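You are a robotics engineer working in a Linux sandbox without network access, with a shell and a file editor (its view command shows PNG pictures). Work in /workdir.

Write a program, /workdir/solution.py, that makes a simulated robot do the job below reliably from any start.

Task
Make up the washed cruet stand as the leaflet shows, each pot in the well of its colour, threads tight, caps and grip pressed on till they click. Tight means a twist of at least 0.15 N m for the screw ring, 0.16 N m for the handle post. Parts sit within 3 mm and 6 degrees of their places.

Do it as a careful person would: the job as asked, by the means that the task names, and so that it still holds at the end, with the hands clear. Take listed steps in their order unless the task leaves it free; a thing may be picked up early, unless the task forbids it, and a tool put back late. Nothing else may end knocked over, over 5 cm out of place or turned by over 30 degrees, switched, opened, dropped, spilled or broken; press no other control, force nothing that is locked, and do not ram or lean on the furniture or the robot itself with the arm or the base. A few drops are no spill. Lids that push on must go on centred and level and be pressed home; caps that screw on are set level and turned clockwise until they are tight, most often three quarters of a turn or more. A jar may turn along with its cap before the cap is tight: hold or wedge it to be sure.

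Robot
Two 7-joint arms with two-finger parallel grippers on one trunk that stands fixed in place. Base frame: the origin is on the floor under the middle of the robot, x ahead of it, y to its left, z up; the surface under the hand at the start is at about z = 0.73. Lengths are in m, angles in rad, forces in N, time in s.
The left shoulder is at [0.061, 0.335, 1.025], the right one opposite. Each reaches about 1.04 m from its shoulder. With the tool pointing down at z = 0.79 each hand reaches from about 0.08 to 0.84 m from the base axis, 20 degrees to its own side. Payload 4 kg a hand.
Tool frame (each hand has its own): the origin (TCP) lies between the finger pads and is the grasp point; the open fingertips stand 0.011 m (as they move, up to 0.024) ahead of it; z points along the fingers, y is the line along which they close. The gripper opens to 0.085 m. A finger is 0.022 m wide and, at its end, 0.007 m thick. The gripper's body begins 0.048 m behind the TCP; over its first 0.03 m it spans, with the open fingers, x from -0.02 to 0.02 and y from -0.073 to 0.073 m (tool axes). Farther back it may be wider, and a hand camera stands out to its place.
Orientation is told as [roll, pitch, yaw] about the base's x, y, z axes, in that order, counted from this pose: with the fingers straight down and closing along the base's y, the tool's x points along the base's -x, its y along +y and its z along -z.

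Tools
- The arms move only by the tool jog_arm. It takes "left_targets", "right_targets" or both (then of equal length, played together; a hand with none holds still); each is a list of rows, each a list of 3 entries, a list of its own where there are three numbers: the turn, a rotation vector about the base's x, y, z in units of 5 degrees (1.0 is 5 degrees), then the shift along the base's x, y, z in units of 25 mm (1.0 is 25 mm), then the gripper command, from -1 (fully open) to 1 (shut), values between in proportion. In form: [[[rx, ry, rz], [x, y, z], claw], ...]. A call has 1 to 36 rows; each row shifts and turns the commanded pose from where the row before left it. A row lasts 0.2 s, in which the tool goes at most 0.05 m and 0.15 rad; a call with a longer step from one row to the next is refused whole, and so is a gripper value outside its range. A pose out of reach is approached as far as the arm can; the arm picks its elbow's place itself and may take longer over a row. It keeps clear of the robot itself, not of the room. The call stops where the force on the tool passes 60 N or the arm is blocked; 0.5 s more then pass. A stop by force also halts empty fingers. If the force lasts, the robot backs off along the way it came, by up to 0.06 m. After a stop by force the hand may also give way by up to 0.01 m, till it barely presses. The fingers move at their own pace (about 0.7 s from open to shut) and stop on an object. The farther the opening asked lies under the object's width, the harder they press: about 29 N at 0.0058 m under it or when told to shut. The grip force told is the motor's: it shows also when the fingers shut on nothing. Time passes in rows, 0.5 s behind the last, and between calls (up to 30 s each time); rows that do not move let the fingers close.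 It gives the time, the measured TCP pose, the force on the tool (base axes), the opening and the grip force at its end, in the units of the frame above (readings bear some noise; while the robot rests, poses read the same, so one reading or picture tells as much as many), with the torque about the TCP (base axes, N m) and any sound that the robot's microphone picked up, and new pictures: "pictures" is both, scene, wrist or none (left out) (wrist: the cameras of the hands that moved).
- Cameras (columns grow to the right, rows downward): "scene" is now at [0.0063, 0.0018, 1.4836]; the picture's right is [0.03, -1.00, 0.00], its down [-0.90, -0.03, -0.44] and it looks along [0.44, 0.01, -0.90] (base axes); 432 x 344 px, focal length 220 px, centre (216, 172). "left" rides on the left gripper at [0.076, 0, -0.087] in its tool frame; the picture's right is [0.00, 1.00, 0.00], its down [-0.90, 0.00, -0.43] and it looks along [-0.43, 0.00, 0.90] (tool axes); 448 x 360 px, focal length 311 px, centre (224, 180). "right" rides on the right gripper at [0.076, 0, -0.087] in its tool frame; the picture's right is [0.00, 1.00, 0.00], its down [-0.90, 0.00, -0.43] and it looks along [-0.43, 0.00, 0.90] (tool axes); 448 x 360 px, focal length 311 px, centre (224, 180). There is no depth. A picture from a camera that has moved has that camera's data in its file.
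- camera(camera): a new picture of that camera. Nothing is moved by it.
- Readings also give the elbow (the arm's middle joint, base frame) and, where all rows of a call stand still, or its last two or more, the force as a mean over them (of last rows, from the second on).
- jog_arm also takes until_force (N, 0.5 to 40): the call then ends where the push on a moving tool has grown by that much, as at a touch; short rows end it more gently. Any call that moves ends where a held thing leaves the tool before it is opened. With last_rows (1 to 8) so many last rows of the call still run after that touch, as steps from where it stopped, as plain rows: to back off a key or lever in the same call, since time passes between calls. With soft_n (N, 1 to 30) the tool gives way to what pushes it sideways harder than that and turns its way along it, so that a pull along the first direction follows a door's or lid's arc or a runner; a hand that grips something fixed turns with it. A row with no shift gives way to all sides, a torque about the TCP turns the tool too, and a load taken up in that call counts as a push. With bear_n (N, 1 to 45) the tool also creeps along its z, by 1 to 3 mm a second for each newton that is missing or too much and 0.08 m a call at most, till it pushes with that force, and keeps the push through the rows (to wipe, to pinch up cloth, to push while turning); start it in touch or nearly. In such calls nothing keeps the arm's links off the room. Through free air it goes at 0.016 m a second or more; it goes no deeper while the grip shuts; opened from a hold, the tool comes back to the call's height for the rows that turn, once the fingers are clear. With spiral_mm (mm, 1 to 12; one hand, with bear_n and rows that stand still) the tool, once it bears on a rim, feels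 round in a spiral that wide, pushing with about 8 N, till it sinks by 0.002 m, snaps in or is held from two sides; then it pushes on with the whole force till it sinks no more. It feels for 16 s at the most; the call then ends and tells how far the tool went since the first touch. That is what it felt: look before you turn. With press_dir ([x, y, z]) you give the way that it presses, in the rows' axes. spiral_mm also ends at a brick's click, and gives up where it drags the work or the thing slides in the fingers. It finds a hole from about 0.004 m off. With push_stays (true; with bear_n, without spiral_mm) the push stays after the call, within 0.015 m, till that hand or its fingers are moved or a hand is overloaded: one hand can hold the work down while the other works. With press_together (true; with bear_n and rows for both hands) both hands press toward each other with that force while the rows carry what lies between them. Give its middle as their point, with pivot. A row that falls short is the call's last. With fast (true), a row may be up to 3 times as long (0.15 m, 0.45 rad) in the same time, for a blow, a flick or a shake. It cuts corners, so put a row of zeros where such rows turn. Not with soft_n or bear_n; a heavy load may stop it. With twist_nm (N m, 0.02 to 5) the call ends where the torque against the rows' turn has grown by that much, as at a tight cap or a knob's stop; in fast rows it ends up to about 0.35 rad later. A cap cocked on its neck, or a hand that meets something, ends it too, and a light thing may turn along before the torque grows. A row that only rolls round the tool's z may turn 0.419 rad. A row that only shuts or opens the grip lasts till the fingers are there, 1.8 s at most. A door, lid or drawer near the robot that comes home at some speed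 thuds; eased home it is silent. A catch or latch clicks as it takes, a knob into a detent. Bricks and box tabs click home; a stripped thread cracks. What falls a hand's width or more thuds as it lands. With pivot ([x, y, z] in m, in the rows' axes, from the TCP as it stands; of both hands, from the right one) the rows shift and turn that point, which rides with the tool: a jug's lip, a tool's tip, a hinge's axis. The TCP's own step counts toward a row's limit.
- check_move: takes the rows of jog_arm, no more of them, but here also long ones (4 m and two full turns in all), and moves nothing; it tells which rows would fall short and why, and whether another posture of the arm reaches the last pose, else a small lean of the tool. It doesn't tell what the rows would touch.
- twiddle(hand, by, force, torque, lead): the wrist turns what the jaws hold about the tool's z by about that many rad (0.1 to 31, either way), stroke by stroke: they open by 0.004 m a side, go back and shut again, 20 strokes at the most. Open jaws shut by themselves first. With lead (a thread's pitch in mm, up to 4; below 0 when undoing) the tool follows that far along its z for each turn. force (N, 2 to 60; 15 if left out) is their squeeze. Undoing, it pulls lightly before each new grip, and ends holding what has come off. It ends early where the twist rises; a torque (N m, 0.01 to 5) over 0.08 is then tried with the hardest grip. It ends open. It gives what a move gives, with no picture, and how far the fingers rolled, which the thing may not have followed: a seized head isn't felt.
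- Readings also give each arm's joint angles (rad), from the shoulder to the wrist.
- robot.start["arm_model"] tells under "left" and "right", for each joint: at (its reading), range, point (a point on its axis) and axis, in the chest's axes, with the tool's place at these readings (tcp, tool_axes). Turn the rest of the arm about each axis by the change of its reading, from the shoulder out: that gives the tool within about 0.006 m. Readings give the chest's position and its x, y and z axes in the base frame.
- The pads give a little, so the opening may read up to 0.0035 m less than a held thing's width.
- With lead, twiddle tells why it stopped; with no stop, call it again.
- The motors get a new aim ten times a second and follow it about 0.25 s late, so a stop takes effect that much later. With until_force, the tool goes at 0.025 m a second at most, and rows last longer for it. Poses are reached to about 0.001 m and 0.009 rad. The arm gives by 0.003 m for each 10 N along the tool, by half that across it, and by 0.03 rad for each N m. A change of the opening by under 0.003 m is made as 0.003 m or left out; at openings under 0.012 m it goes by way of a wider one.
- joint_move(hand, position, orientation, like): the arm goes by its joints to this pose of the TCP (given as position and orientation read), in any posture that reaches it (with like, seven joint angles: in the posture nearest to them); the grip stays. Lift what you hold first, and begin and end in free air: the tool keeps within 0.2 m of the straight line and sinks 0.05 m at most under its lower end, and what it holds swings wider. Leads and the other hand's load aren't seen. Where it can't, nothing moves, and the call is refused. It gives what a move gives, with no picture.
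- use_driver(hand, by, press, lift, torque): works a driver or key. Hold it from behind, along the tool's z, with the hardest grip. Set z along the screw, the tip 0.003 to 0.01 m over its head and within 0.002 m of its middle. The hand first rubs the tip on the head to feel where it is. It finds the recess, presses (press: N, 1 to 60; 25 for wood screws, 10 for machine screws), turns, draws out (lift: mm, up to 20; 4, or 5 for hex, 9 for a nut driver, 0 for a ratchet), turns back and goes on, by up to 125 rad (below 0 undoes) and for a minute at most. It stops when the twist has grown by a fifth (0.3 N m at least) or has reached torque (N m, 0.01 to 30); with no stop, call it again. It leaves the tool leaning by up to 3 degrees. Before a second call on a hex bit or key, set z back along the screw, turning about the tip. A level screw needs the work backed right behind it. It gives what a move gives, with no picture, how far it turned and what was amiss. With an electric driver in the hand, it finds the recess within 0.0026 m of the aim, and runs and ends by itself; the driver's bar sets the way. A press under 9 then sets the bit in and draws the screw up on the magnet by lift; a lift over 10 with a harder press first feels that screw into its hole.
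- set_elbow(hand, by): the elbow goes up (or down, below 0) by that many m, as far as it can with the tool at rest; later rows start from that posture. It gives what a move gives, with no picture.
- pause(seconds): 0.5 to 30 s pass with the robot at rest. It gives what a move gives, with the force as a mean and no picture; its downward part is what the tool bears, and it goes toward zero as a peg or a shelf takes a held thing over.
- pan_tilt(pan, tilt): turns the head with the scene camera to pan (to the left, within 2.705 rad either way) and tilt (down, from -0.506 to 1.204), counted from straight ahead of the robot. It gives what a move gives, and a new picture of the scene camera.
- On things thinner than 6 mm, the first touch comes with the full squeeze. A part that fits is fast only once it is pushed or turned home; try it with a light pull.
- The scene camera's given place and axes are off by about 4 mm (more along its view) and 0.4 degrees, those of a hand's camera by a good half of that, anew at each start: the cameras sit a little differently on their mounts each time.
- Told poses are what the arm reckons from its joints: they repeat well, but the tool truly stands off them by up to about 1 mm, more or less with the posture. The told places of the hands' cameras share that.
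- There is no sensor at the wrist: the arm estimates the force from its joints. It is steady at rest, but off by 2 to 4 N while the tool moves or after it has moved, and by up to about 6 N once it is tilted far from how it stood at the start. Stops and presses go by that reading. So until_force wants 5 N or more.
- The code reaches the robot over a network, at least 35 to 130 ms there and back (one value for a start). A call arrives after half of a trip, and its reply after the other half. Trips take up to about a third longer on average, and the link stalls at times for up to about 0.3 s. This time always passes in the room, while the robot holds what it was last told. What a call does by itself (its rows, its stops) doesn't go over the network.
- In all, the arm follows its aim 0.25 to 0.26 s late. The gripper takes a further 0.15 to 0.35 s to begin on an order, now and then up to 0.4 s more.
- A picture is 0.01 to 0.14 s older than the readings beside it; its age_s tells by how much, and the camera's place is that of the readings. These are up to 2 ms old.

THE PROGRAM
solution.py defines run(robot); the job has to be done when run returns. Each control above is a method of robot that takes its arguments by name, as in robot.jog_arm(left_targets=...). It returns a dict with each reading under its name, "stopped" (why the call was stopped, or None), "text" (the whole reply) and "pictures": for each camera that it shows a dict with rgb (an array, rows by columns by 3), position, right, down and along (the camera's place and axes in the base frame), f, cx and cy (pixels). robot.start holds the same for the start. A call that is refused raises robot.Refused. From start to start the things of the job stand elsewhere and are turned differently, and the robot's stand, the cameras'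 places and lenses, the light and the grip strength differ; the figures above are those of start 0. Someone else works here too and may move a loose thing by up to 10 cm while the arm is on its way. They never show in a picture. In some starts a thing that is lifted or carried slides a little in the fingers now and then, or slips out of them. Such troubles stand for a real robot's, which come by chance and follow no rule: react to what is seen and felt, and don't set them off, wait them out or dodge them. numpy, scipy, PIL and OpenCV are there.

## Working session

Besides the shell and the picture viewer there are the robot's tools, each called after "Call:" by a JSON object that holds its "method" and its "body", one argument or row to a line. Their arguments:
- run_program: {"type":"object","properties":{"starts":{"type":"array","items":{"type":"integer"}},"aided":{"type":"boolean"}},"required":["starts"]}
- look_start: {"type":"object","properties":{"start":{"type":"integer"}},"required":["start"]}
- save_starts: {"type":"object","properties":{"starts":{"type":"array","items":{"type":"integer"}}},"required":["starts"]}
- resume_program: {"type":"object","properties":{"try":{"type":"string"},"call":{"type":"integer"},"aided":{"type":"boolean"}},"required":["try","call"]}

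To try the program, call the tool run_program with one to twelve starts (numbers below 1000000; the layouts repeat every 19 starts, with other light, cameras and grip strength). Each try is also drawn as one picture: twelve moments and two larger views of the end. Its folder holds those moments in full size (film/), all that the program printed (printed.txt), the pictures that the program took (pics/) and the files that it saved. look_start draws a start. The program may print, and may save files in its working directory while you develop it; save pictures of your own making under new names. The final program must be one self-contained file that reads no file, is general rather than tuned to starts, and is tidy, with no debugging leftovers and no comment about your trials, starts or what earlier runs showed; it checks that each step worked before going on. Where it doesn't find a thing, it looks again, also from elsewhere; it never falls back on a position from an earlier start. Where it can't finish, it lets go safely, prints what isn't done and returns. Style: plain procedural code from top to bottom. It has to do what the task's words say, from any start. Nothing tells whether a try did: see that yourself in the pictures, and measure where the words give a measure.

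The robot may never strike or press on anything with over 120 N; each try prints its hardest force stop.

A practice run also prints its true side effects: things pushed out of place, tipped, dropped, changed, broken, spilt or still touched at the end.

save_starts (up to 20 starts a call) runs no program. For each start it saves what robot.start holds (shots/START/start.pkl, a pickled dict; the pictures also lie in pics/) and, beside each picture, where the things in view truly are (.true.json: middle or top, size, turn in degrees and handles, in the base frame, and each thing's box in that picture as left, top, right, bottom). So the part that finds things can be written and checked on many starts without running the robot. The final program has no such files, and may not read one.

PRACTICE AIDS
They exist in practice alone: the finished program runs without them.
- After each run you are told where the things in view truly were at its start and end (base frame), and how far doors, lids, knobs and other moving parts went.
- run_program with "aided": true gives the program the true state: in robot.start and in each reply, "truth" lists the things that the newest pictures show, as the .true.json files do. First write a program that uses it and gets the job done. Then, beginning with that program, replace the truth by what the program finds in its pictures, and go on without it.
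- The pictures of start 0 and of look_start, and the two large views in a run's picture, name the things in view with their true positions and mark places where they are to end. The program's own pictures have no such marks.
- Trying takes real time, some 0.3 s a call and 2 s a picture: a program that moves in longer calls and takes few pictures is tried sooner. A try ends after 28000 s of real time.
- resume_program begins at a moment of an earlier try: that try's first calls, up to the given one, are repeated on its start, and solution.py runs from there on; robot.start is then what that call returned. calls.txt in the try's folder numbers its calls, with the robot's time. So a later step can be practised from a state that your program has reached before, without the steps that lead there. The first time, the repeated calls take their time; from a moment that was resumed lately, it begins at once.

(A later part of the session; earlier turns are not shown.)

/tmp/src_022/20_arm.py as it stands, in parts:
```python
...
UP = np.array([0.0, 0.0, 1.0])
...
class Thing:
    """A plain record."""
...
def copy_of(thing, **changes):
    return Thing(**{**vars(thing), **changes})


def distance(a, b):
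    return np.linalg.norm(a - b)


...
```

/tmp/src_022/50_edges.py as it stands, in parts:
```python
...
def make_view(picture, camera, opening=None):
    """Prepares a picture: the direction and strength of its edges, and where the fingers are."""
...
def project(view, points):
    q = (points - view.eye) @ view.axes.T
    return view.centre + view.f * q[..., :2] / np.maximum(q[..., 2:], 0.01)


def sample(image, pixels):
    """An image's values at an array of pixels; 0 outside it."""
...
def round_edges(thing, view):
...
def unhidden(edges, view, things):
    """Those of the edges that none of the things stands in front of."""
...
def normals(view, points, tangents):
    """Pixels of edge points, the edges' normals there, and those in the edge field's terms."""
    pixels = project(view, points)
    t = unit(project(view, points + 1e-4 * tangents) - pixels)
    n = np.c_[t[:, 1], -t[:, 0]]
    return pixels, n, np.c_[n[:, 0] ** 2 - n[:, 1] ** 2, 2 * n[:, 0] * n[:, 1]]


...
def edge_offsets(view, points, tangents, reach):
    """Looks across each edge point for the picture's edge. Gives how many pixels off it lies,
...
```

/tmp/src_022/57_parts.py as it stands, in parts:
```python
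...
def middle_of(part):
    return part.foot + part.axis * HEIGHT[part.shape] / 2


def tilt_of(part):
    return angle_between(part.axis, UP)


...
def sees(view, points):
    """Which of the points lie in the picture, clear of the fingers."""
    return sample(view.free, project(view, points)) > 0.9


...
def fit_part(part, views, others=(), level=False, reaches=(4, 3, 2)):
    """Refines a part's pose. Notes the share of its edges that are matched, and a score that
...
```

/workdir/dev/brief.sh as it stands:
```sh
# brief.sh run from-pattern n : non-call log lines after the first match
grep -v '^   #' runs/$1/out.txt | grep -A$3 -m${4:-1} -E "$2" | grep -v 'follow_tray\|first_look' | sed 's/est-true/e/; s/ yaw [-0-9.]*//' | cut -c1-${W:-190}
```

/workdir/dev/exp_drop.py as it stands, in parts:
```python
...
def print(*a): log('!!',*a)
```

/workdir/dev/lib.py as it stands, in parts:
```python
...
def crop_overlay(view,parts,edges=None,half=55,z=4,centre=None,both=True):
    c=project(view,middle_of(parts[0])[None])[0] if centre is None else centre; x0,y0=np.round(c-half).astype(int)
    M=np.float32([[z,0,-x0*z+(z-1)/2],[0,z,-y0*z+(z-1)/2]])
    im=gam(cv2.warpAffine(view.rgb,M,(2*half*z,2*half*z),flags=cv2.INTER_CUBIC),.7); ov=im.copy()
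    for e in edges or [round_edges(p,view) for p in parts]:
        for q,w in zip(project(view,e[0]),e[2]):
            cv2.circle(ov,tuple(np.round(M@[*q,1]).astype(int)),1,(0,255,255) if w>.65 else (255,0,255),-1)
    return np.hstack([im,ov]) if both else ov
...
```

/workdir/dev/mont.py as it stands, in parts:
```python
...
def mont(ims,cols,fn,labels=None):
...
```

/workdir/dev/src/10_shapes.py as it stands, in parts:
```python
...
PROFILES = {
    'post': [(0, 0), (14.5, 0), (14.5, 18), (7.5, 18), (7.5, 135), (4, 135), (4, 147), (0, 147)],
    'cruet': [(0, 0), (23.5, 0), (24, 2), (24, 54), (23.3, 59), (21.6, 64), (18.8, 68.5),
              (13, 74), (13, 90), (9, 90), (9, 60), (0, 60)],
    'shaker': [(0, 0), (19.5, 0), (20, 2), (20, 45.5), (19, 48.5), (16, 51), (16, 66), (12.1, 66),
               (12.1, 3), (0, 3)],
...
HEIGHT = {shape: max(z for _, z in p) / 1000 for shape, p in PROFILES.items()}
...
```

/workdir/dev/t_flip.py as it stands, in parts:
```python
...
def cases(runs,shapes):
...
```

View /workdir/view/a.png

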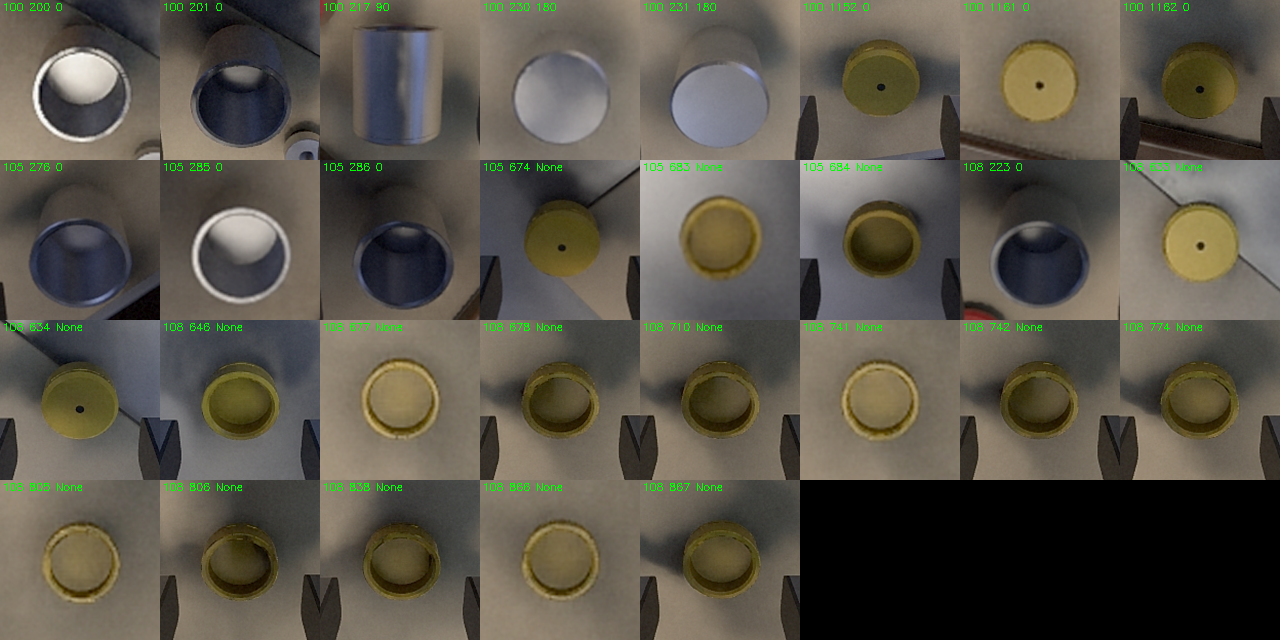

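```bash
cd /workdir; cat > dev/t_flip2.py <<'E'
from t_flip import *
import glob,os,collections
def flipped(p): return copy_of(p,foot=p.foot+p.axis*HEIGHT[p.shape],axis=-p.axis)
def agree(p,v,tol,c):
    pts,tan,w=unhidden(round_edges(p,v),v,[])
    if len(pts)<4: return 0
    off,clear,_=edge_offsets(v,pts,tan,2); return w@(clear*np.exp(-(off/tol)**2)-c)
if not os.path.exists('dev/cache/flip.pkl'):
    D=[]
    for run,n,who,v,part,tilt in cases([d[5:] for d in sorted(glob.glob('runs/02[245]*'))],set(PROFILES)-{'post'}):
        if tilt_of(part)>.1 and tilt_of(part)<3: continue
        if part.shape=='cap' and (run[-3:]=='105' and n>680 or run[-3:]=='108' and n>640): tilt=180
        if tilt is None: tilt=0
        if 10<tilt<170: continue
        if (tilt>90)!=(tilt_of(part)>1.5): part=flipped(part)
        a=fit_part(copy_of(part),[v],level=True); b=fit_part(flipped(part),[v],level=True)
        D.append((run,n,who,part.shape,tilt,{(t,c):(agree(a,v,t,c),agree(b,v,t,c)) for t in(.6,.9,1.4) for c in(.15,.25,.35)}))
    pickle.dump(D,open('dev/cache/flip.pkl','wb'))
D=pickle.load(open('dev/cache/flip.pkl','rb'))
for key in ((.6,.15),(.6,.25),(.9,.25),(.9,.35),(1.4,.35)):
    G=collections.defaultdict(list)
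    for run,n,who,shape,tilt,S in D: G[shape,round(tilt/180)].append(S[key][0]-S[key][1])
    print(key,' | '.join('%s%s n%d %.0f/%.0f/%.0f'%(k[0][:6],'*'*k[1],len(g),*np.percentile(g,[0,10,50])) for k,g in sorted(G.items())))
E
time python3 dev/t_flip2.py
```

```text
(0.6, 0.15) cap n52 -12/9/17 | cap* n18 -9/-6/9 | chilli n56 -9/-5/9 | chilli* n3 4/4/5 | cruet n122 10/25/37 | dust c n92 -4/-1/6 | dust c* n2 25/26/31 | grip n68 -15/17/28 | lid n78 -2/17/40 | liner n60 -9/-7/6 | liner* n2 -6/-5/-1 | pourer n118 6/11/21 | ring n97 6/10/14 | shaker n132 -7/17/34 | sifter n122 -7/-1/6 | sifter* n31 -3/0/1 | toothp n58 -4/25/41
(0.6, 0.25) cap n52 -10/11/20 | cap* n18 -11/-7/7 | chilli n56 -16/-12/2 | chilli* n3 9/10/13 | cruet n122 6/21/34 | dust c n92 -1/2/9 | dust c* n2 22/24/29 | grip n68 -15/18/29 | lid n78 -2/17/40 | liner n60 -15/-12/0 | liner* n2 1/2/5 | pourer n118 6/11/21 | ring n97 10/13/19 | shaker n132 -12/14/31 | sifter n122 -3/3/10 | sifter* n31 -6/-3/0 | toothp n58 -9/18/35
(0.9, 0.25) cap n52 -12/10/17 | cap* n18 -7/-5/9 | chilli n56 -8/-6/10 | chilli* n3 5/6/8 | cruet n122 21/32/44 | dust c n92 1/3/8 | dust c* n2 27/27/29 | grip n68 -22/15/29 | lid n78 7/21/44 | liner n60 -15/-11/8 | liner* n2 -2/-1/3 | pourer n118 6/12/22 | ring n97 13/16/21 | shaker n132 -12/21/40 | sifter n122 -4/-1/8 | sifter* n31 -1/0/1 | toothp n58 -8/23/40
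(0.9, 0.35) cap n52 -10/12/19 | cap* n18 -9/-7/6 | chilli n56 -15/-13/2 | chilli* n3 10/11/15 | cruet n122 17/28/40 | dust c n92 4/6/11 | dust c* n2 24/25/27 | grip n68 -22/16/29 | lid n78 7/21/44 | liner n60 -21/-17/3 | liner* n2 4/5/9 | pourer n118 6/13/23 | ring n97 16/19/25 | shaker n132 -17/17/36 | sifter n122 0/4/12 | sifter* n31 -5/-2/0 | toothp n58 -13/17/34
(1.4, 0.35) cap n52 -12/12/17 | cap* n18 -3/-2/7 | chilli n56 -7/-4/10 | chilli* n3 7/7/10 | cruet n122 32/40/51 | dust c n92 3/6/9 | dust c* n2 20/21/23 | grip n68 -27/11/22 | lid n78 16/25/45 | liner n60 -20/-16/10 | liner* n2 1/2/5 | pourer n118 4/12/20 | ring n97 16/21/26 | shaker n132 -17/24/41 | sifter n122 -3/0/11 | sifter* n31 0/0/3 | toothp n58 -8/19/35
real	1m4.321s
user	1m3.301s
sys	0m3.112s
```

```bash
cd /workdir; cat > dev/t_flip3.py <<'E'
from t_flip import *
import glob,os,collections
def flipped(p): return copy_of(p,foot=p.foot+p.axis*HEIGHT[p.shape],axis=-p.axis)
if not os.path.exists('dev/cache/flip3.pkl'):
    D=[]
    for run,n,who,v,part,tilt in cases([d[5:] for d in sorted(glob.glob('runs/02[245]*'))],('liner','chilli pot','cap','dust cap','sifter','ring','grip','toothpick pot','shaker')):
        if tilt_of(part)>.1 and tilt_of(part)<3: continue
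        if part.shape=='cap' and (run[-3:]=='105' and n>680 or run[-3:]=='108' and n>640): tilt=180
        if tilt is None: tilt=0
        if 10<tilt<170: continue
        if tilt_of(part)>1.5: part=flipped(part)
        a=fit_part(copy_of(part),[v],level=True)
        if a.share<.2 or not sees(v,middle_of(a)[None])[0]: continue
        D.append((run,n,who,a,round(tilt/180),Thing(rgb=v.rgb,eye=v.eye,axes=v.axes,f=v.f,centre=v.centre,free=v.free.astype(np.uint8))))
    pickle.dump(D,open('dev/cache/flip3.pkl','wb'))
D=pickle.load(open('dev/cache/flip3.pkl','rb'))
if __name__=='__main__':
    G=collections.defaultdict(list)
    for d in D: G[d[3].shape,d[4]].append(d)
    ims=[];L=[]; rng=np.random.default_rng(0)
    for k,g in sorted(G.items()):
        if k[0] in('cap','liner','toothpick pot','shaker'): continue
        for i in rng.permutation(len(g))[:5 if not k[1] or k[0]=='sifter' else 3]:
            run,n,who,a,f,v=g[i]; h=int(.036*v.f/distance(v.eye,middle_of(a))); ims.append(cv2.resize(crop_overlay(v,[a],half=h,z=3,both=False,edges=[(np.zeros((0,3)),None,[])]),(128,128))); L.append('%s %s%s'%(run[-2:],k[0][:5],'*'*f))
    mont(ims,9,'view/a.png',L)
E
rm -f view/*.png; python3 dev/t_flip3.py
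```

```text
(no output)
```

View /workdir/view/a.png

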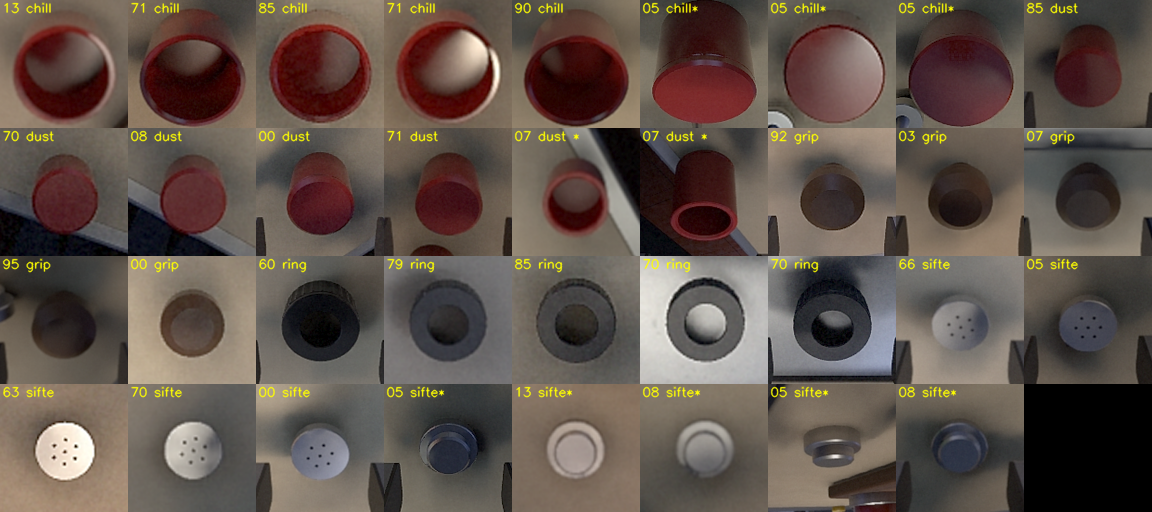

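```bash
cd /workdir; cat > dev/t_flip4.py <<'E'
from t_flip3 import *
MARK={'liner':(19,1),'chilli pot':(23,1),'dust cap':(14,0),'cap':(15.5,0),'sifter':(12,0),'ring':(17,0),'toothpick pot':(11.6,1),'shaker':(12.1,1)}
def meas(a,v,r,kind):
    t=np.arange(48)*np.pi/24; ring=np.c_[np.cos(t),np.sin(t),0*t]; top=a.foot+HEIGHT[a.shape]*UP
    if kind=='edge':
        off,clear,_=edge_offsets(v,top+r*ring,np.cross(UP,ring),2); return np.mean(clear*np.exp(-(off/1.0)**2))
    if kind=='edge2':
        off,clear,pull=edge_offsets(v,top+r*ring,np.cross(UP,ring),2); return np.mean(clear*np.exp(-((off/np.linalg.norm(pull,axis=1)+.0003)/.0006)**2))
    if kind=='in':
        rs=r-np.arange(0,.004,.0005); px=[normals(v,top+q*ring,np.cross(UP,ring)) for q in rs]
        c=np.array([(sample(v.field,p[0])[:,:2]*p[2]).sum(1) for p in px]); return np.mean(c.max(0))
    if kind=='in2':
        rs=r-np.arange(.001,.007,.0005); c=np.array([np.linalg.norm(sample(v.field,project(v,top+q*ring))[:,:2],axis=1) for q in rs]); return np.mean(c.max(0))
G=collections.defaultdict(list)
for run,n,who,a,f,v0 in D:
    if a.shape not in MARK: continue
    v=make_view(dict(rgb=v0.rgb,cx=v0.centre[0]+.5,cy=v0.centre[1]+.5,f=v0.f,position=v0.eye,right=v0.axes[0],down=v0.axes[1],along=v0.axes[2]),'left')
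    r,attop=MARK[a.shape]; near=distance(v.eye,a.foot)<.22
    for kind in('edge','edge2','in','in2'): G[kind,near,a.shape,attop!=f].append(meas(a,v,r/1000,kind))
for kind in('edge','edge2','in','in2'):
  for near in(True,False):
    print(kind,'near' if near else 'far',' | '.join('%s %s'%(s[:5],' '.join('%s%s'%('-+'[m],'/'.join('%d'%x for x in 100*np.percentile(G[kind,near,s,m],[0,50,100]))) for m in(False,True) if G[kind,near,s,m])) for s in MARK))
E
python3 dev/t_flip4.py
```

```text
edge near liner -16/16/16 +21/40/58 | chill -1/1/1 +18/27/53 | dust  -0/0/3 +35/35/35 | cap -0/1/6 +25/30/35 | sifte -0/2/12 +19/31/53 | ring -0/1/3 | tooth +23/80/88 | shake +12/50/78
edge far liner -26/26/26 +41/79/87 | chill -23/23/23 +38/66/85 | dust  -2/15/36 +37/37/37 | cap -1/15/31 +26/59/72 | sifte -0/3/10 +30/43/61 | ring -0/1/4 | tooth +54/91/96 | shake +24/53/86
edge2 near liner -24/24/24 +27/53/74 | chill -3/8/13 +24/36/62 | dust  -0/3/10 +53/53/53 | cap -2/10/20 +33/37/44 | sifte -0/3/16 +17/24/50 | ring -0/1/4 | tooth +27/65/83 | shake +32/43/70
edge2 far liner -22/22/22 +31/56/79 | chill -25/25/25 +15/53/76 | dust  -2/14/40 +30/30/30 | cap -0/10/27 +14/52/65 | sifte -0/2/10 +16/30/32 | ring -0/0/3 | tooth +34/59/81 | shake +10/53/77
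in near liner -33/33/33 +60/83/94 | chill -5/10/14 +59/71/93 | dust  -1/15/24 +90/90/90 | cap -7/19/34 +66/70/76 | sifte -4/18/41 +69/73/98 | ring -0/4/13 | tooth +61/94/97 | shake +68/81/95
in far liner -45/45/45 +66/90/94 | chill -29/29/29 +79/87/95 | dust  -16/42/72 +86/86/86 | cap -49/73/82 +70/80/84 | sifte -4/29/51 +80/88/94 | ring -5/10/24 | tooth +95/97/99 | shake +69/84/97
in2 near liner -21/21/21 +47/66/77 | chill -10/14/17 +47/60/85 | dust  -5/14/26 +75/75/75 | cap -7/17/27 +57/65/67 | sifte -43/62/76 +68/77/98 | ring -40/73/98 | tooth +61/75/94 | shake +50/67/89
in2 far liner -61/61/61 +58/95/98 | chill -42/42/42 +78/89/98 | dust  -11/21/42 +76/76/76 | cap -20/34/51 +69/75/79 | sifte -61/80/91 +88/92/98 | ring -42/73/97 | tooth +91/96/98 | shake +62/83/97
```

```bash
cd /workdir; grep -v '^   #' runs/025_start107/out.txt | grep -E "lid|^DROP" | grep -v 'neither' | sed 's/est-true/e/' | cut -c1-200 | head -24; echo; W=170 bash dev/brief.sh 025_start113 'DROP steel liner' 14;  echo; W=170 bash dev/brief.sh 025_start113 'DROP steel pourer' 12 2
```

```text
   red lid [319.4 376.5 737.2] sh 0.56 sc 3.6 tilt 0.0/0.0 e [-0.6 0.5 -0.8] yaw -113.0
DROP green cruet row 6 from [406.6 283.7 736.0] at [416.7 245.4 989.6]
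 take_stock: gone ['lid'] changed ['green cruet [381.6 301.5 760.1] sh 0.62 sc 3.4 tilt 91.9/92.0 e [0.0 1.0 -2.3] yaw 24.0 by False'] 2.8s
 take_stock: gone ['lid'] changed [] 0.8s
DROP blue shaker row 3 from [608.6 -160.7 737.4] at [608.4 -160.8 903.7]
DROP white shaker row 2 from [377.0 -323.7 736.9] at [377.0 -323.6 866.4]
 take_stock: gone ['lid'] changed [] 0.1s
 take_stock: gone ['lid'] changed [] 0.2s
DROP yellow toothpick pot row 3 from [584.5 -397.6 737.4] at [584.3 -397.6 904.7]
 take_stock: gone ['lid'] changed [] 1.2s
 take_stock: gone ['lid'] changed [] 0.6s
 take_stock: gone ['lid'] changed [] 0.5s
 take_stock: gone ['lid'] changed [] 0.6s
DROP steel pourer row 3 from [544.7 193.9 738.9] at [544.4 193.9 884.0]
 take_stock: gone ['lid'] changed [] 0.2s
DROP steel pourer row 2 from [545.8 194.1 737.9] at [545.6 194.1 846.1]
 take_stock: gone ['lid'] changed [] 1.1s
DROP steel sifter row 9 from [498.2 -214.0 737.9] at [453.1 -52.8 956.3]
 take_stock: gone ['lid'] changed [] 3.8s
 take_stock: gone [] changed ['red lid [840.7 179.2 730.0] sh 0.35 sc 0.8 tilt 0.0/57.0 e [9884.7 -13118.8 60736.0] yaw 104.0 by False'] 1.4s
DROP red dust cap row 4 from [299.0 -38.7 738.3] at [299.1 -38.5 926.9]
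DROP red dust cap row 3 from [450.4 -235.9 737.9] at [450.3 -235.8 889.2]
STEP red lid red
RESULT red lid - False 0s #690

DROP steel liner row 2 from [236.7 221.6 737.9] at [236.6 221.7 877.0]
!! trouble: test drop
 take_stock: gone [] changed ['steel liner [673.7 154.9 752.7] sh 0.39 sc 0.8 tilt 90.1/124.0 e [457.9 -33.1 10.6] by False'] 6.0s
 take_stock: gone ['liner'] changed [] 2.5s
!! trouble: the liner has been moved
 take_stock: gone ['pourer'] changed ['steel liner [821.2 42.0 750.6] sh 0.62 sc 1.9 tilt 87.7/124.0 e [627.6 -117.3 9.6] by False'] 3.2s
 take_stock: gone ['liner'] changed [] 0.6s
!! trouble: the liner has been moved
 take_stock: gone [] changed ['steel liner [657.8 103.9 758.3] sh 0.38 sc 0.7 tilt 98.6/124.0 e [466.4 -55.4 12.5] by False'] 1.0s
 take_stock: gone ['liner'] changed [] 1.6s
!! trouble: the liner has been moved
 take_stock: gone [] changed ['steel liner [613.8 -96.1 730.0] sh 0.41 sc 0.7 tilt 0.0/124.0 e [423.8 -281.1 14.0] by False'] 2.3s
 choose_hold: steel liner [613.8 -96.1 730.0] sh 0.41 sc 0.7 tilt 0.0/124.0 e [423.8 -281.1 14.0] left cost 0.4 polar None tool 0 
 take_stock: gone ['liner'] changed [] 0.4s

DROP steel pourer row 2 from [476.4 -285.0 738.1] at [476.2 -284.5 846.2]
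!! trouble: test drop
 take_stock: gone ['liner'] changed [] 11.8s
 take_stock: gone [] changed ['steel liner [760.9 164.2 749.4] sh 0.77 sc 2.9 tilt 83.9/124.0 e [596.4 -15.3 10.2] by False'] 2.5s
RESULT steel pourer dropped False 375s #503
STEP steel sifter blue
 choose_hold: steel sifter [263.4 -144.9 737.8] sh 0.58 sc 2.4 tilt 0.0/0.0 e [0.4 1.1 0.3] left cost 0.4 polar None tool 0 
 settle: steel sifter [263.0 -145.4 737.6] sh 0.51 sc 1.9 tilt 0.0/0.0 e [0.0 0.6 0.1] 
 settle: steel sifter [262.4 -146.2 737.2] sh 0.51 sc 1.9 tilt 0.0/0.0 e [-0.6 -0.2 -0.3] 
DROP steel sifter row 2 from [262.4 -146.3 737.2] at [262.7 -146.3 843.6]
```

```bash
cd /workdir; grep -v '^   #' runs/025_start113/out.txt | grep -A200 'DROP steel sifter' | grep -E 'sifter|^!!' | sed 's/est-true/e/; s/ yaw [-0-9.]*//' | cut -c1-200 | head -24; echo;  grep -v '^   #' runs/025_start95/out.txt | grep -A300 'DROP blue shaker' | grep -E 'shaker|^!!' | sed 's/est-true/e/; s/ yaw [-0-9.]*//' | cut -c1-170 | head -16; echo; W=170 bash dev/brief.sh 025_start95 'DROP brown grip' 22 | grep -E 'grip|^!!'
```

```text
DROP steel sifter row 2 from [262.4 -146.3 737.2] at [262.7 -146.3 843.6]
!! trouble: test drop
 choose_hold: steel sifter [231.6 -213.0 738.2] sh 0.49 sc 1.8 tilt 0.0/0.0 e [-0.4 1.0 0.7] left cost 0.0 polar None tool 0 
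 take_stock: gone [] changed ['steel sifter [294.0 -138.4 737.7] sh 0.65 sc 2.5 tilt 0.0/180.0 e [0.0 -2.4 0.2] by False'] 1.8s
 settle: steel sifter [231.3 -214.6 737.7] sh 0.48 sc 1.5 tilt 0.0/0.0 e [-0.7 -0.6 0.2] 
 settle: steel sifter [231.7 -214.7 737.8] sh 0.43 sc 1.0 tilt 0.0/0.0 e [-0.3 -0.7 0.3] 
 fit_in_hand: True [0.54, 0.54, 0.5, 0.51, 0.36] sifter grip [-1.4 0.3 31.3] ax 0.1 tilt 0.4/3.0 e [-1.5 0.3 -0.5] 
 fit_in_hand: True [0.48, 0.5, 0.51, 0.43, 0.3] sifter grip [-0.4 0.4 31.4] ax 0.5 tilt 0.5/3.0 e [-1.1 -0.1 -0.6] 
RESULT steel sifter dropped True 45s #641
STEP steel sifter white
 choose_hold: steel sifter [294.0 -138.4 737.7] sh 0.65 sc 2.5 tilt 0.0/180.0 e [0.0 -2.4 0.2] left cost 0.1 polar None tool 0 
 settle: steel sifter [293.6 -135.0 751.2] sh 0.63 sc 1.4 tilt 172.6/180.0 e [-0.4 0.0 -1.2] 
!! trouble: the sifter needs another hold
 settle: steel sifter [293.6 -135.0 751.4] sh 0.63 sc 1.4 tilt 172.5/180.0 e [-0.4 0.0 -1.1] 
 choose_hold: steel sifter [293.6 -135.0 751.4] sh 0.63 sc 1.4 tilt 172.5/180.0 e [-0.4 0.0 -1.1] left cost 15.3 polar 1.5707963705062866 tool 56 
!! trouble: the left hand fell short
 settle: steel sifter [293.6 -135.0 751.3] sh 0.62 sc 1.4 tilt 172.5/180.0 e [-0.4 0.0 -1.1] 
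 choose_hold: steel sifter [293.6 -135.0 751.3] sh 0.62 sc 1.4 tilt 172.5/180.0 e [-0.4 0.0 -1.1] left cost 15.4 polar 1.5707963705062866 tool 56 
!! trouble: the left hand fell short
 settle: steel sifter [293.6 -135.0 751.4] sh 0.62 sc 1.4 tilt 172.7/180.0 e [-0.4 0.0 -1.1] 
 choose_hold: steel sifter [293.6 -135.0 751.4] sh 0.62 sc 1.4 tilt 172.7/180.0 e [-0.4 0.0 -1.1] left cost 15.4 polar 1.5707963705062866 tool 57 
!! trouble: the left hand fell short
 settle: steel sifter [293.6 -135.0 751.4] sh 0.62 sc 1.4 tilt 172.7/180.0 e [-0.4 0.0 -1.1] 
 choose_hold: steel sifter [293.6 -135.0 751.4] sh 0.62 sc 1.4 tilt 172.7/180.0 e [-0.4 0.0 -1.1] left cost 15.4 polar 1.5707963705062866 tool 57 

DROP blue shaker row 3 from [301.1 -309.3 736.2] at [300.8 -309.5 903.8]
!! trouble: test drop
 take_stock: gone [] changed ['blue shaker [879.3 165.8 754.4] sh 0.61 sc 1.6 tilt 97.2/90.0 e [179.6 519.6 0.2] by False'] 5.3s
 take_stock: gone ['shaker'] changed [] 2.4s
!! trouble: the shaker has been moved
 take_stock: gone [] changed ['blue shaker [549.2 -704.5 730.0] sh 0.60 sc 0.9 tilt 0.0/90.0 e [-117.8 -351.5 13.0] by False'] 5.4s
 choose_hold: blue shaker [549.2 -704.5 730.0] sh 0.60 sc 0.9 tilt 0.0/90.0 e [-117.8 -351.5 13.0] right cost 0.0 polar None tool 0 
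 take_stock: gone [] changed ['blue shaker [537.2 -751.9 751.2] sh 0.36 sc 0.6 tilt 87.1/90.0 e [-96.9 -397.5 2.9] by [-12.0 -47.4 21.2]'] 1.8s
!! trouble: the shaker is not where it was taken to be
 take_stock: gone ['chilli pot'] changed ['blue shaker [461.8 -942.3 730.1] sh 0.61 sc 1.8 tilt 0.0/90.0 e [-205.2 -589.3 13.1] by False'] 5.5s
 choose_hold: blue shaker [461.8 -942.3 730.1] sh 0.61 sc 1.8 tilt 0.0/90.0 e [-205.2 -589.3 13.1] right cost 0.2 polar 0.0 tool 10 
 take_stock: gone [] changed ['blue shaker [485.5 -1085.3 751.5] sh 0.53 sc 1.5 tilt 92.0/90.0 e [-148.5 -732.6 0.4] by [23.7 -143.0 21.4]', 'red chilli pot [565.2 -829.3
 settle: blue shaker [485.5 -1085.3 751.6] sh 0.53 sc 1.5 tilt 92.0/90.0 e [-148.5 -732.5 0.4] 
!! trouble: the shaker needs another hold
 take_stock: gone ['shaker'] changed [] 11.8s
!! trouble: the shaker has been moved

DROP brown grip row 6 from [334.5 -98.5 736.6] at [370.0 -81.7 962.5]
!! trouble: test drop
RESULT brown grip dropped False 334s #998
 fit_in_hand: True [0.52, 0.44, 0.47, 0.47, 0.34] lid grip [-0.2 0.4 40.5] ax -0.8 tilt 0.9/2.0 e [0.6 0.3 -1.2] 
!! trouble: test drop
```

```bash
cd /workdir && wc -l dev/src/* && cat dev/src/10_shapes* dev/src/20_arm*
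```

```text
   88 dev/src/10_shapes.py
  137 dev/src/20_arm.py
  109 dev/src/30_clear.py
  179 dev/src/40_motion.py
  232 dev/src/50_edges.py
  103 dev/src/55_find.py
  278 dev/src/57_parts.py
  171 dev/src/60_look.py
  189 dev/src/70_plan.py
  392 dev/src/80_work.py
 1878 total
"""Makes up the cruet stand as its leaflet shows, finding every part with the cameras."""
from functools import lru_cache
from itertools import product

import cv2
import numpy as np
from scipy.spatial.transform import Rotation

# ---------------------------------------------------------------------------------------------
# The kit. Every part is round: it is given by its profile, (radius, height) in mm.
# ---------------------------------------------------------------------------------------------

PROFILES = {
    'post': [(0, 0), (14.5, 0), (14.5, 18), (7.5, 18), (7.5, 135), (4, 135), (4, 147), (0, 147)],
    'cruet': [(0, 0), (23.5, 0), (24, 2), (24, 54), (23.3, 59), (21.6, 64), (18.8, 68.5),
              (13, 74), (13, 90), (9, 90), (9, 60), (0, 60)],
    'shaker': [(0, 0), (19.5, 0), (20, 2), (20, 45.5), (19, 48.5), (16, 51), (16, 66), (12.1, 66),
               (12.1, 3), (0, 3)],
    'chilli pot': [(0, 0), (25.8, 0), (25.8, 44), (23, 44), (23, 3), (0, 3)],
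    'toothpick pot': [(0, 0), (16.5, 0), (17, 1.5), (17, 49.2), (16.5, 50), (14.4, 50), (14.4, 60),
                      (11.6, 60), (11.6, 3), (0, 3)],
    'liner': [(0, 0), (21.6, 0), (21.6, 52), (19, 52), (19, 3), (0, 3)],
    'pourer': [(0, 0), (8.3, 0), (8.3, 9), (13, 9), (13, 16.2), (12.5, 17), (4.5, 17), (2.9, 31.3),
               (0, 31.3)],
    'sifter': [(0, 0), (12, 0), (12, 7), (15.5, 7), (15.5, 15), (0, 15)],
    'ring': [(11.2, 17), (17, 17), (17, 0), (20.5, 0), (20.5, 19.2), (11.2, 19.2), (11.2, 17)],
    'dust cap': [(0, 35), (14, 35), (14, 0), (17, 0), (17, 35.8), (15.5, 38), (0, 38)],
    'grip': [(0, 0), (10.7, 0), (10.7, 12), (17, 18.5), (17, 31), (11, 37), (0, 37)],
    'lid': [(0, 0), (18, 0), (18, 7.5), (24, 7.5), (24, 9.5), (22, 12.2), (6, 12.2), (6, 16.5),
            (8, 21), (8, 27), (6.5, 28), (0, 28)],
    'cap': [(0, 12), (15.5, 12), (15.5, 0), (18.6, 0), (18.6, 12.9), (16.6, 15), (0, 15)],
}
WELLS = {'brown': 24, 'green': 24, 'white': 20, 'blue': 20, 'yellow': 17, 'red': 26}
PROFILES.update({spot: [(r + 4.4, 16), (r + 4.4, 30), (r + 2.6, 30), (r + 0.8, 26.5), (r + 0.8, 18),
                        (0, 18)] for spot, r in WELLS.items()},
                stud=[(3, 16), (3, 34), (0, 34)])
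HEIGHT = {shape: max(z for _, z in p) / 1000 for shape, p in PROFILES.items()}
RADIUS = {shape: max(r for r, _ in p) / 1000 for shape, p in PROFILES.items()}

# How a standing part is held: the fingertips' height over its foot, and its width there (m).
GRASP = {
    'post': (0.105, 0.015), 'cruet': (0.044, 0.048), 'shaker': (0.032, 0.040),
    'chilli pot': (0.026, 0.052), 'toothpick pot': (0.032, 0.034), 'liner': (0.0425, 0.044),
    'pourer': (0.010, 0.026), 'sifter': (0.008, 0.031), 'ring': (0.005, 0.041),
    'dust cap': (0.016, 0.034), 'grip': (0.015, 0.034), 'lid': (0.016, 0.016),
    'cap': (0.004, 0.0365),
}

# The tray in its own frame (m): x along it, y toward the row of the stud, z up from its foot.
TRAY_HALF = np.array([0.145, 0.080])
TRAY_TOP, WELL_RIM, STUD_TOP = 0.016, 0.030, 0.034
SPOTS = {'stud': (0.0, 0.040), 'brown': (-0.085, 0.040), 'green': (0.085, 0.040),
         'white': (-0.108, -0.040), 'blue': (-0.038, -0.040), 'yellow': (0.030, -0.040),
         'red': (0.104, -0.040)}

TABLE_Z, BOARD_Z = 0.730, 0.738
BOARD_HALF = np.array([0.175, 0.460])
# The leaflet's face, from the middle of its lower edge: half its width, how far it leans back.
LEAFLET_HALF, LEAFLET_LEAN, LEAFLET_HEIGHT = 0.210, 0.145, 0.265

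# Colours against the board's: mean and spread of log red/green, blue/green and brightness.
COLOURS = {
    'red': ((0.95, 0.13, -0.90), (0.30, 0.15, 0.50)),
    'yellow': ((0.11, -0.72, -0.50), (0.08, 0.22, 0.40)),
    'green': ((-0.40, -0.12, -0.75), (0.09, 0.12, 0.40)),
    'blue': ((-0.35, 0.64, -0.95), (0.10, 0.13, 0.35)),
    'brown': ((0.22, -0.02, -1.10), (0.09, 0.11, 0.35)),
    'black': ((-0.08, 0.18, -1.20), (0.08, 0.13, 0.35)),
    'white': ((-0.08, 0.16, -0.20), (0.08, 0.12, 0.30)),
    'steel': ((-0.09, 0.17, -0.35), (0.09, 0.15, 0.50)),
}

# The leaflet's steps in their order: shape, colour, spot on the tray, and the height of the
# part's foot over the board once it is home.
STEPS = [
    ('post', 'steel', 'stud', 0.018),
    ('cruet', 'green', 'green', 0.018), ('cruet', 'brown', 'brown', 0.018),
    ('shaker', 'blue', 'blue', 0.018), ('shaker', 'white', 'white', 0.018),
    ('chilli pot', 'red', 'red', 0.018), ('toothpick pot', 'yellow', 'yellow', 0.018),
    ('liner', 'steel', 'red', 0.023),
    ('pourer', 'steel', 'green', 0.098), ('pourer', 'steel', 'brown', 0.098),
    ('sifter', 'steel', 'blue', 0.077), ('sifter', 'steel', 'white', 0.077),
    ('ring', 'black', 'blue', 0.075), ('ring', 'black', 'white', 0.075),
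    ('dust cap', 'red', 'green', 0.098), ('dust cap', 'red', 'brown', 0.098),
    ('grip', 'brown', 'stud', 0.153), ('lid', 'red', 'red', 0.068),
    ('cap', 'yellow', 'yellow', 0.068),
]


# ---------------------------------------------------------------------------------------------
# Geometry and the arms' kinematics
# ---------------------------------------------------------------------------------------------

HANDS = ('left', 'right')
UP = np.array([0.0, 0.0, 1.0])
TOOL_DOWN = np.diag([-1.0, 1.0, -1.0])
LENS = np.array([0.076, 0.0, -0.087])
LENS_ALONG = np.array([-0.4308, 0.0, 0.9024])
FULL_OPEN = 0.085
GIVE = 0.0006  # how much deeper than the tool its aim lies, for each newton that it presses with


class Trouble(Exception):
    """A step did not go as it should."""


class Thing:
    """A plain record."""

    def __init__(self, **fields):
        vars(self).update(fields)


def copy_of(thing, **changes):
    return Thing(**{**vars(thing), **changes})


def distance(a, b):
    return np.linalg.norm(a - b)


def unit(v):
    return v / (np.linalg.norm(v, axis=-1, keepdims=True) + 1e-12)


def wrap(angle):
    return (angle + np.pi) % (2 * np.pi) - np.pi


def angle_between(a, b):
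    return np.arccos(np.clip(a @ b, -1, 1))


def turn_z(angle):
    c, s = np.cos(angle), np.sin(angle)
    return np.array([[c, -s, 0], [s, c, 0], [0, 0, 1]])


def turn_y(angle):
    c, s = np.cos(angle), np.sin(angle)
    return np.array([[c, 0, s], [0, 1, 0], [-s, 0, c]])


def turn(vector):
    return Rotation.from_rotvec(vector).as_matrix()


def turn_vector(R):
    return Rotation.from_matrix(R).as_rotvec()


def turn_onto(a, b):
    """The least turn that takes direction a to direction b."""
    return turn(unit(np.cross(a, b)) * angle_between(a, b))


def tool_axes(yaw, lean=0.0):
    """Axes of a tool that points down; a lean above 0 raises its camera."""
    return turn_z(yaw) @ turn_y(lean) @ TOOL_DOWN


def read_arm(model, chest):
    """Shoulder, link lengths and joint senses, from the arm's model turned to its zero posture."""
    R, t, points, axes = np.eye(3), np.zeros(3), [], []
    for axis, point, at in zip(model['axis'], model['point'], model['at']):
        axes.append(R @ unit(np.array(axis)))
        points.append(R @ point + t)
        Q = turn(-at * axes[-1])
        R, t = Q @ R, Q @ (t - points[-1]) + points[-1]
    heights = [points[1][2], points[3][2], points[5][2], (R @ model['tcp'] + t)[2]]
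    return Thing(shoulder=points[1] + chest, links=np.diff(heights),
                           senses=np.sign(np.sum(axes, axis=1)),
                           limits=np.array(model['range'])[:, 1])


def posture(arm, p, R, swivel=0.0):
    """Joint angles for a tool pose with the elbow up (or swung aside), or None."""
    upper, fore, hand = arm.links
    wrist = p - hand * R[:, 2] - arm.shoulder
    cos_elbow = (wrist @ wrist - upper ** 2 - fore ** 2) / (2 * upper * fore)
    if abs(cos_elbow) > 0.999:
        return None
    elbow = np.arccos(cos_elbow)
    line = unit(wrist)
    above = unit(UP - line * line[2])
    rise = np.arctan2(fore * np.sin(elbow), upper + fore * cos_elbow)
    e = line * np.cos(rise) + np.sin(rise) * (above * np.cos(swivel)
                                              + np.cross(line, above) * np.sin(swivel))
    q1, q2 = np.arctan2(e[1], e[0]), np.arccos(np.clip(e[2], -1, 1))
    if e[:2] @ wrist[:2] < 0:
        q1, q2 = wrap(q1 + np.pi), -q2
    A = turn_z(q1) @ turn_y(q2)
    f = A.T @ (wrist - upper * e)
    q3 = np.arctan2(f[1], f[0])
    M = (A @ turn_z(q3) @ turn_y(elbow)).T @ R @ turn_z(np.pi)
    q5, q6 = np.arctan2(M[1, 2], M[0, 2]), np.arccos(np.clip(M[2, 2], -1, 1))
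    q7 = np.arctan2(M[2, 1], -M[2, 0])
    if abs(q5) > np.pi / 2:
        q5, q6, q7 = wrap(q5 + np.pi), -q6, wrap(q7 + np.pi)
    return np.array([q1, q2, q3, elbow, q5, q6, q7]) * arm.senses


def strain(arm, p, R):
    """How awkward a pose is for an arm: 0 is at ease, inf is out of its reach."""
    q = posture(arm, p, R)
    if q is None:
        return np.inf
    spare = arm.limits - np.abs(q)
    if spare[3] < 0.03 or q[3] < 0.3 or min(spare[1], spare[5]) < 0.1 or spare[6] < 0.3:
        return np.inf
    margins = np.array([spare[3], q[3], spare[5], abs(q[5]), spare[6]]) / [0.45, 0.7, 0.3, 0.5, 1.0]
    return np.maximum(0, 1 - margins) @ [2, 1, 1, 2, 1] + 0.5 * abs(q[4])



def bearing(arm, p):
    """The direction from an arm's shoulder to a point, seen from above."""
    return np.arctan2(p[1] - arm.shoulder[1], p[0] - arm.shoulder[0])


def within_reach(arm, p, R):
    """The point itself, or the nearest one on its level that the arm can stretch to."""
    wrist = p - arm.links[2] * R[:, 2] - arm.shoulder
    most = np.sqrt(max(0.0, (0.99 * arm.links[:2].sum()) ** 2 - wrist[2] ** 2))
    return p - np.r_[unit(wrist[:2]) * max(0.0, np.hypot(*wrist[:2]) - most), 0]
```

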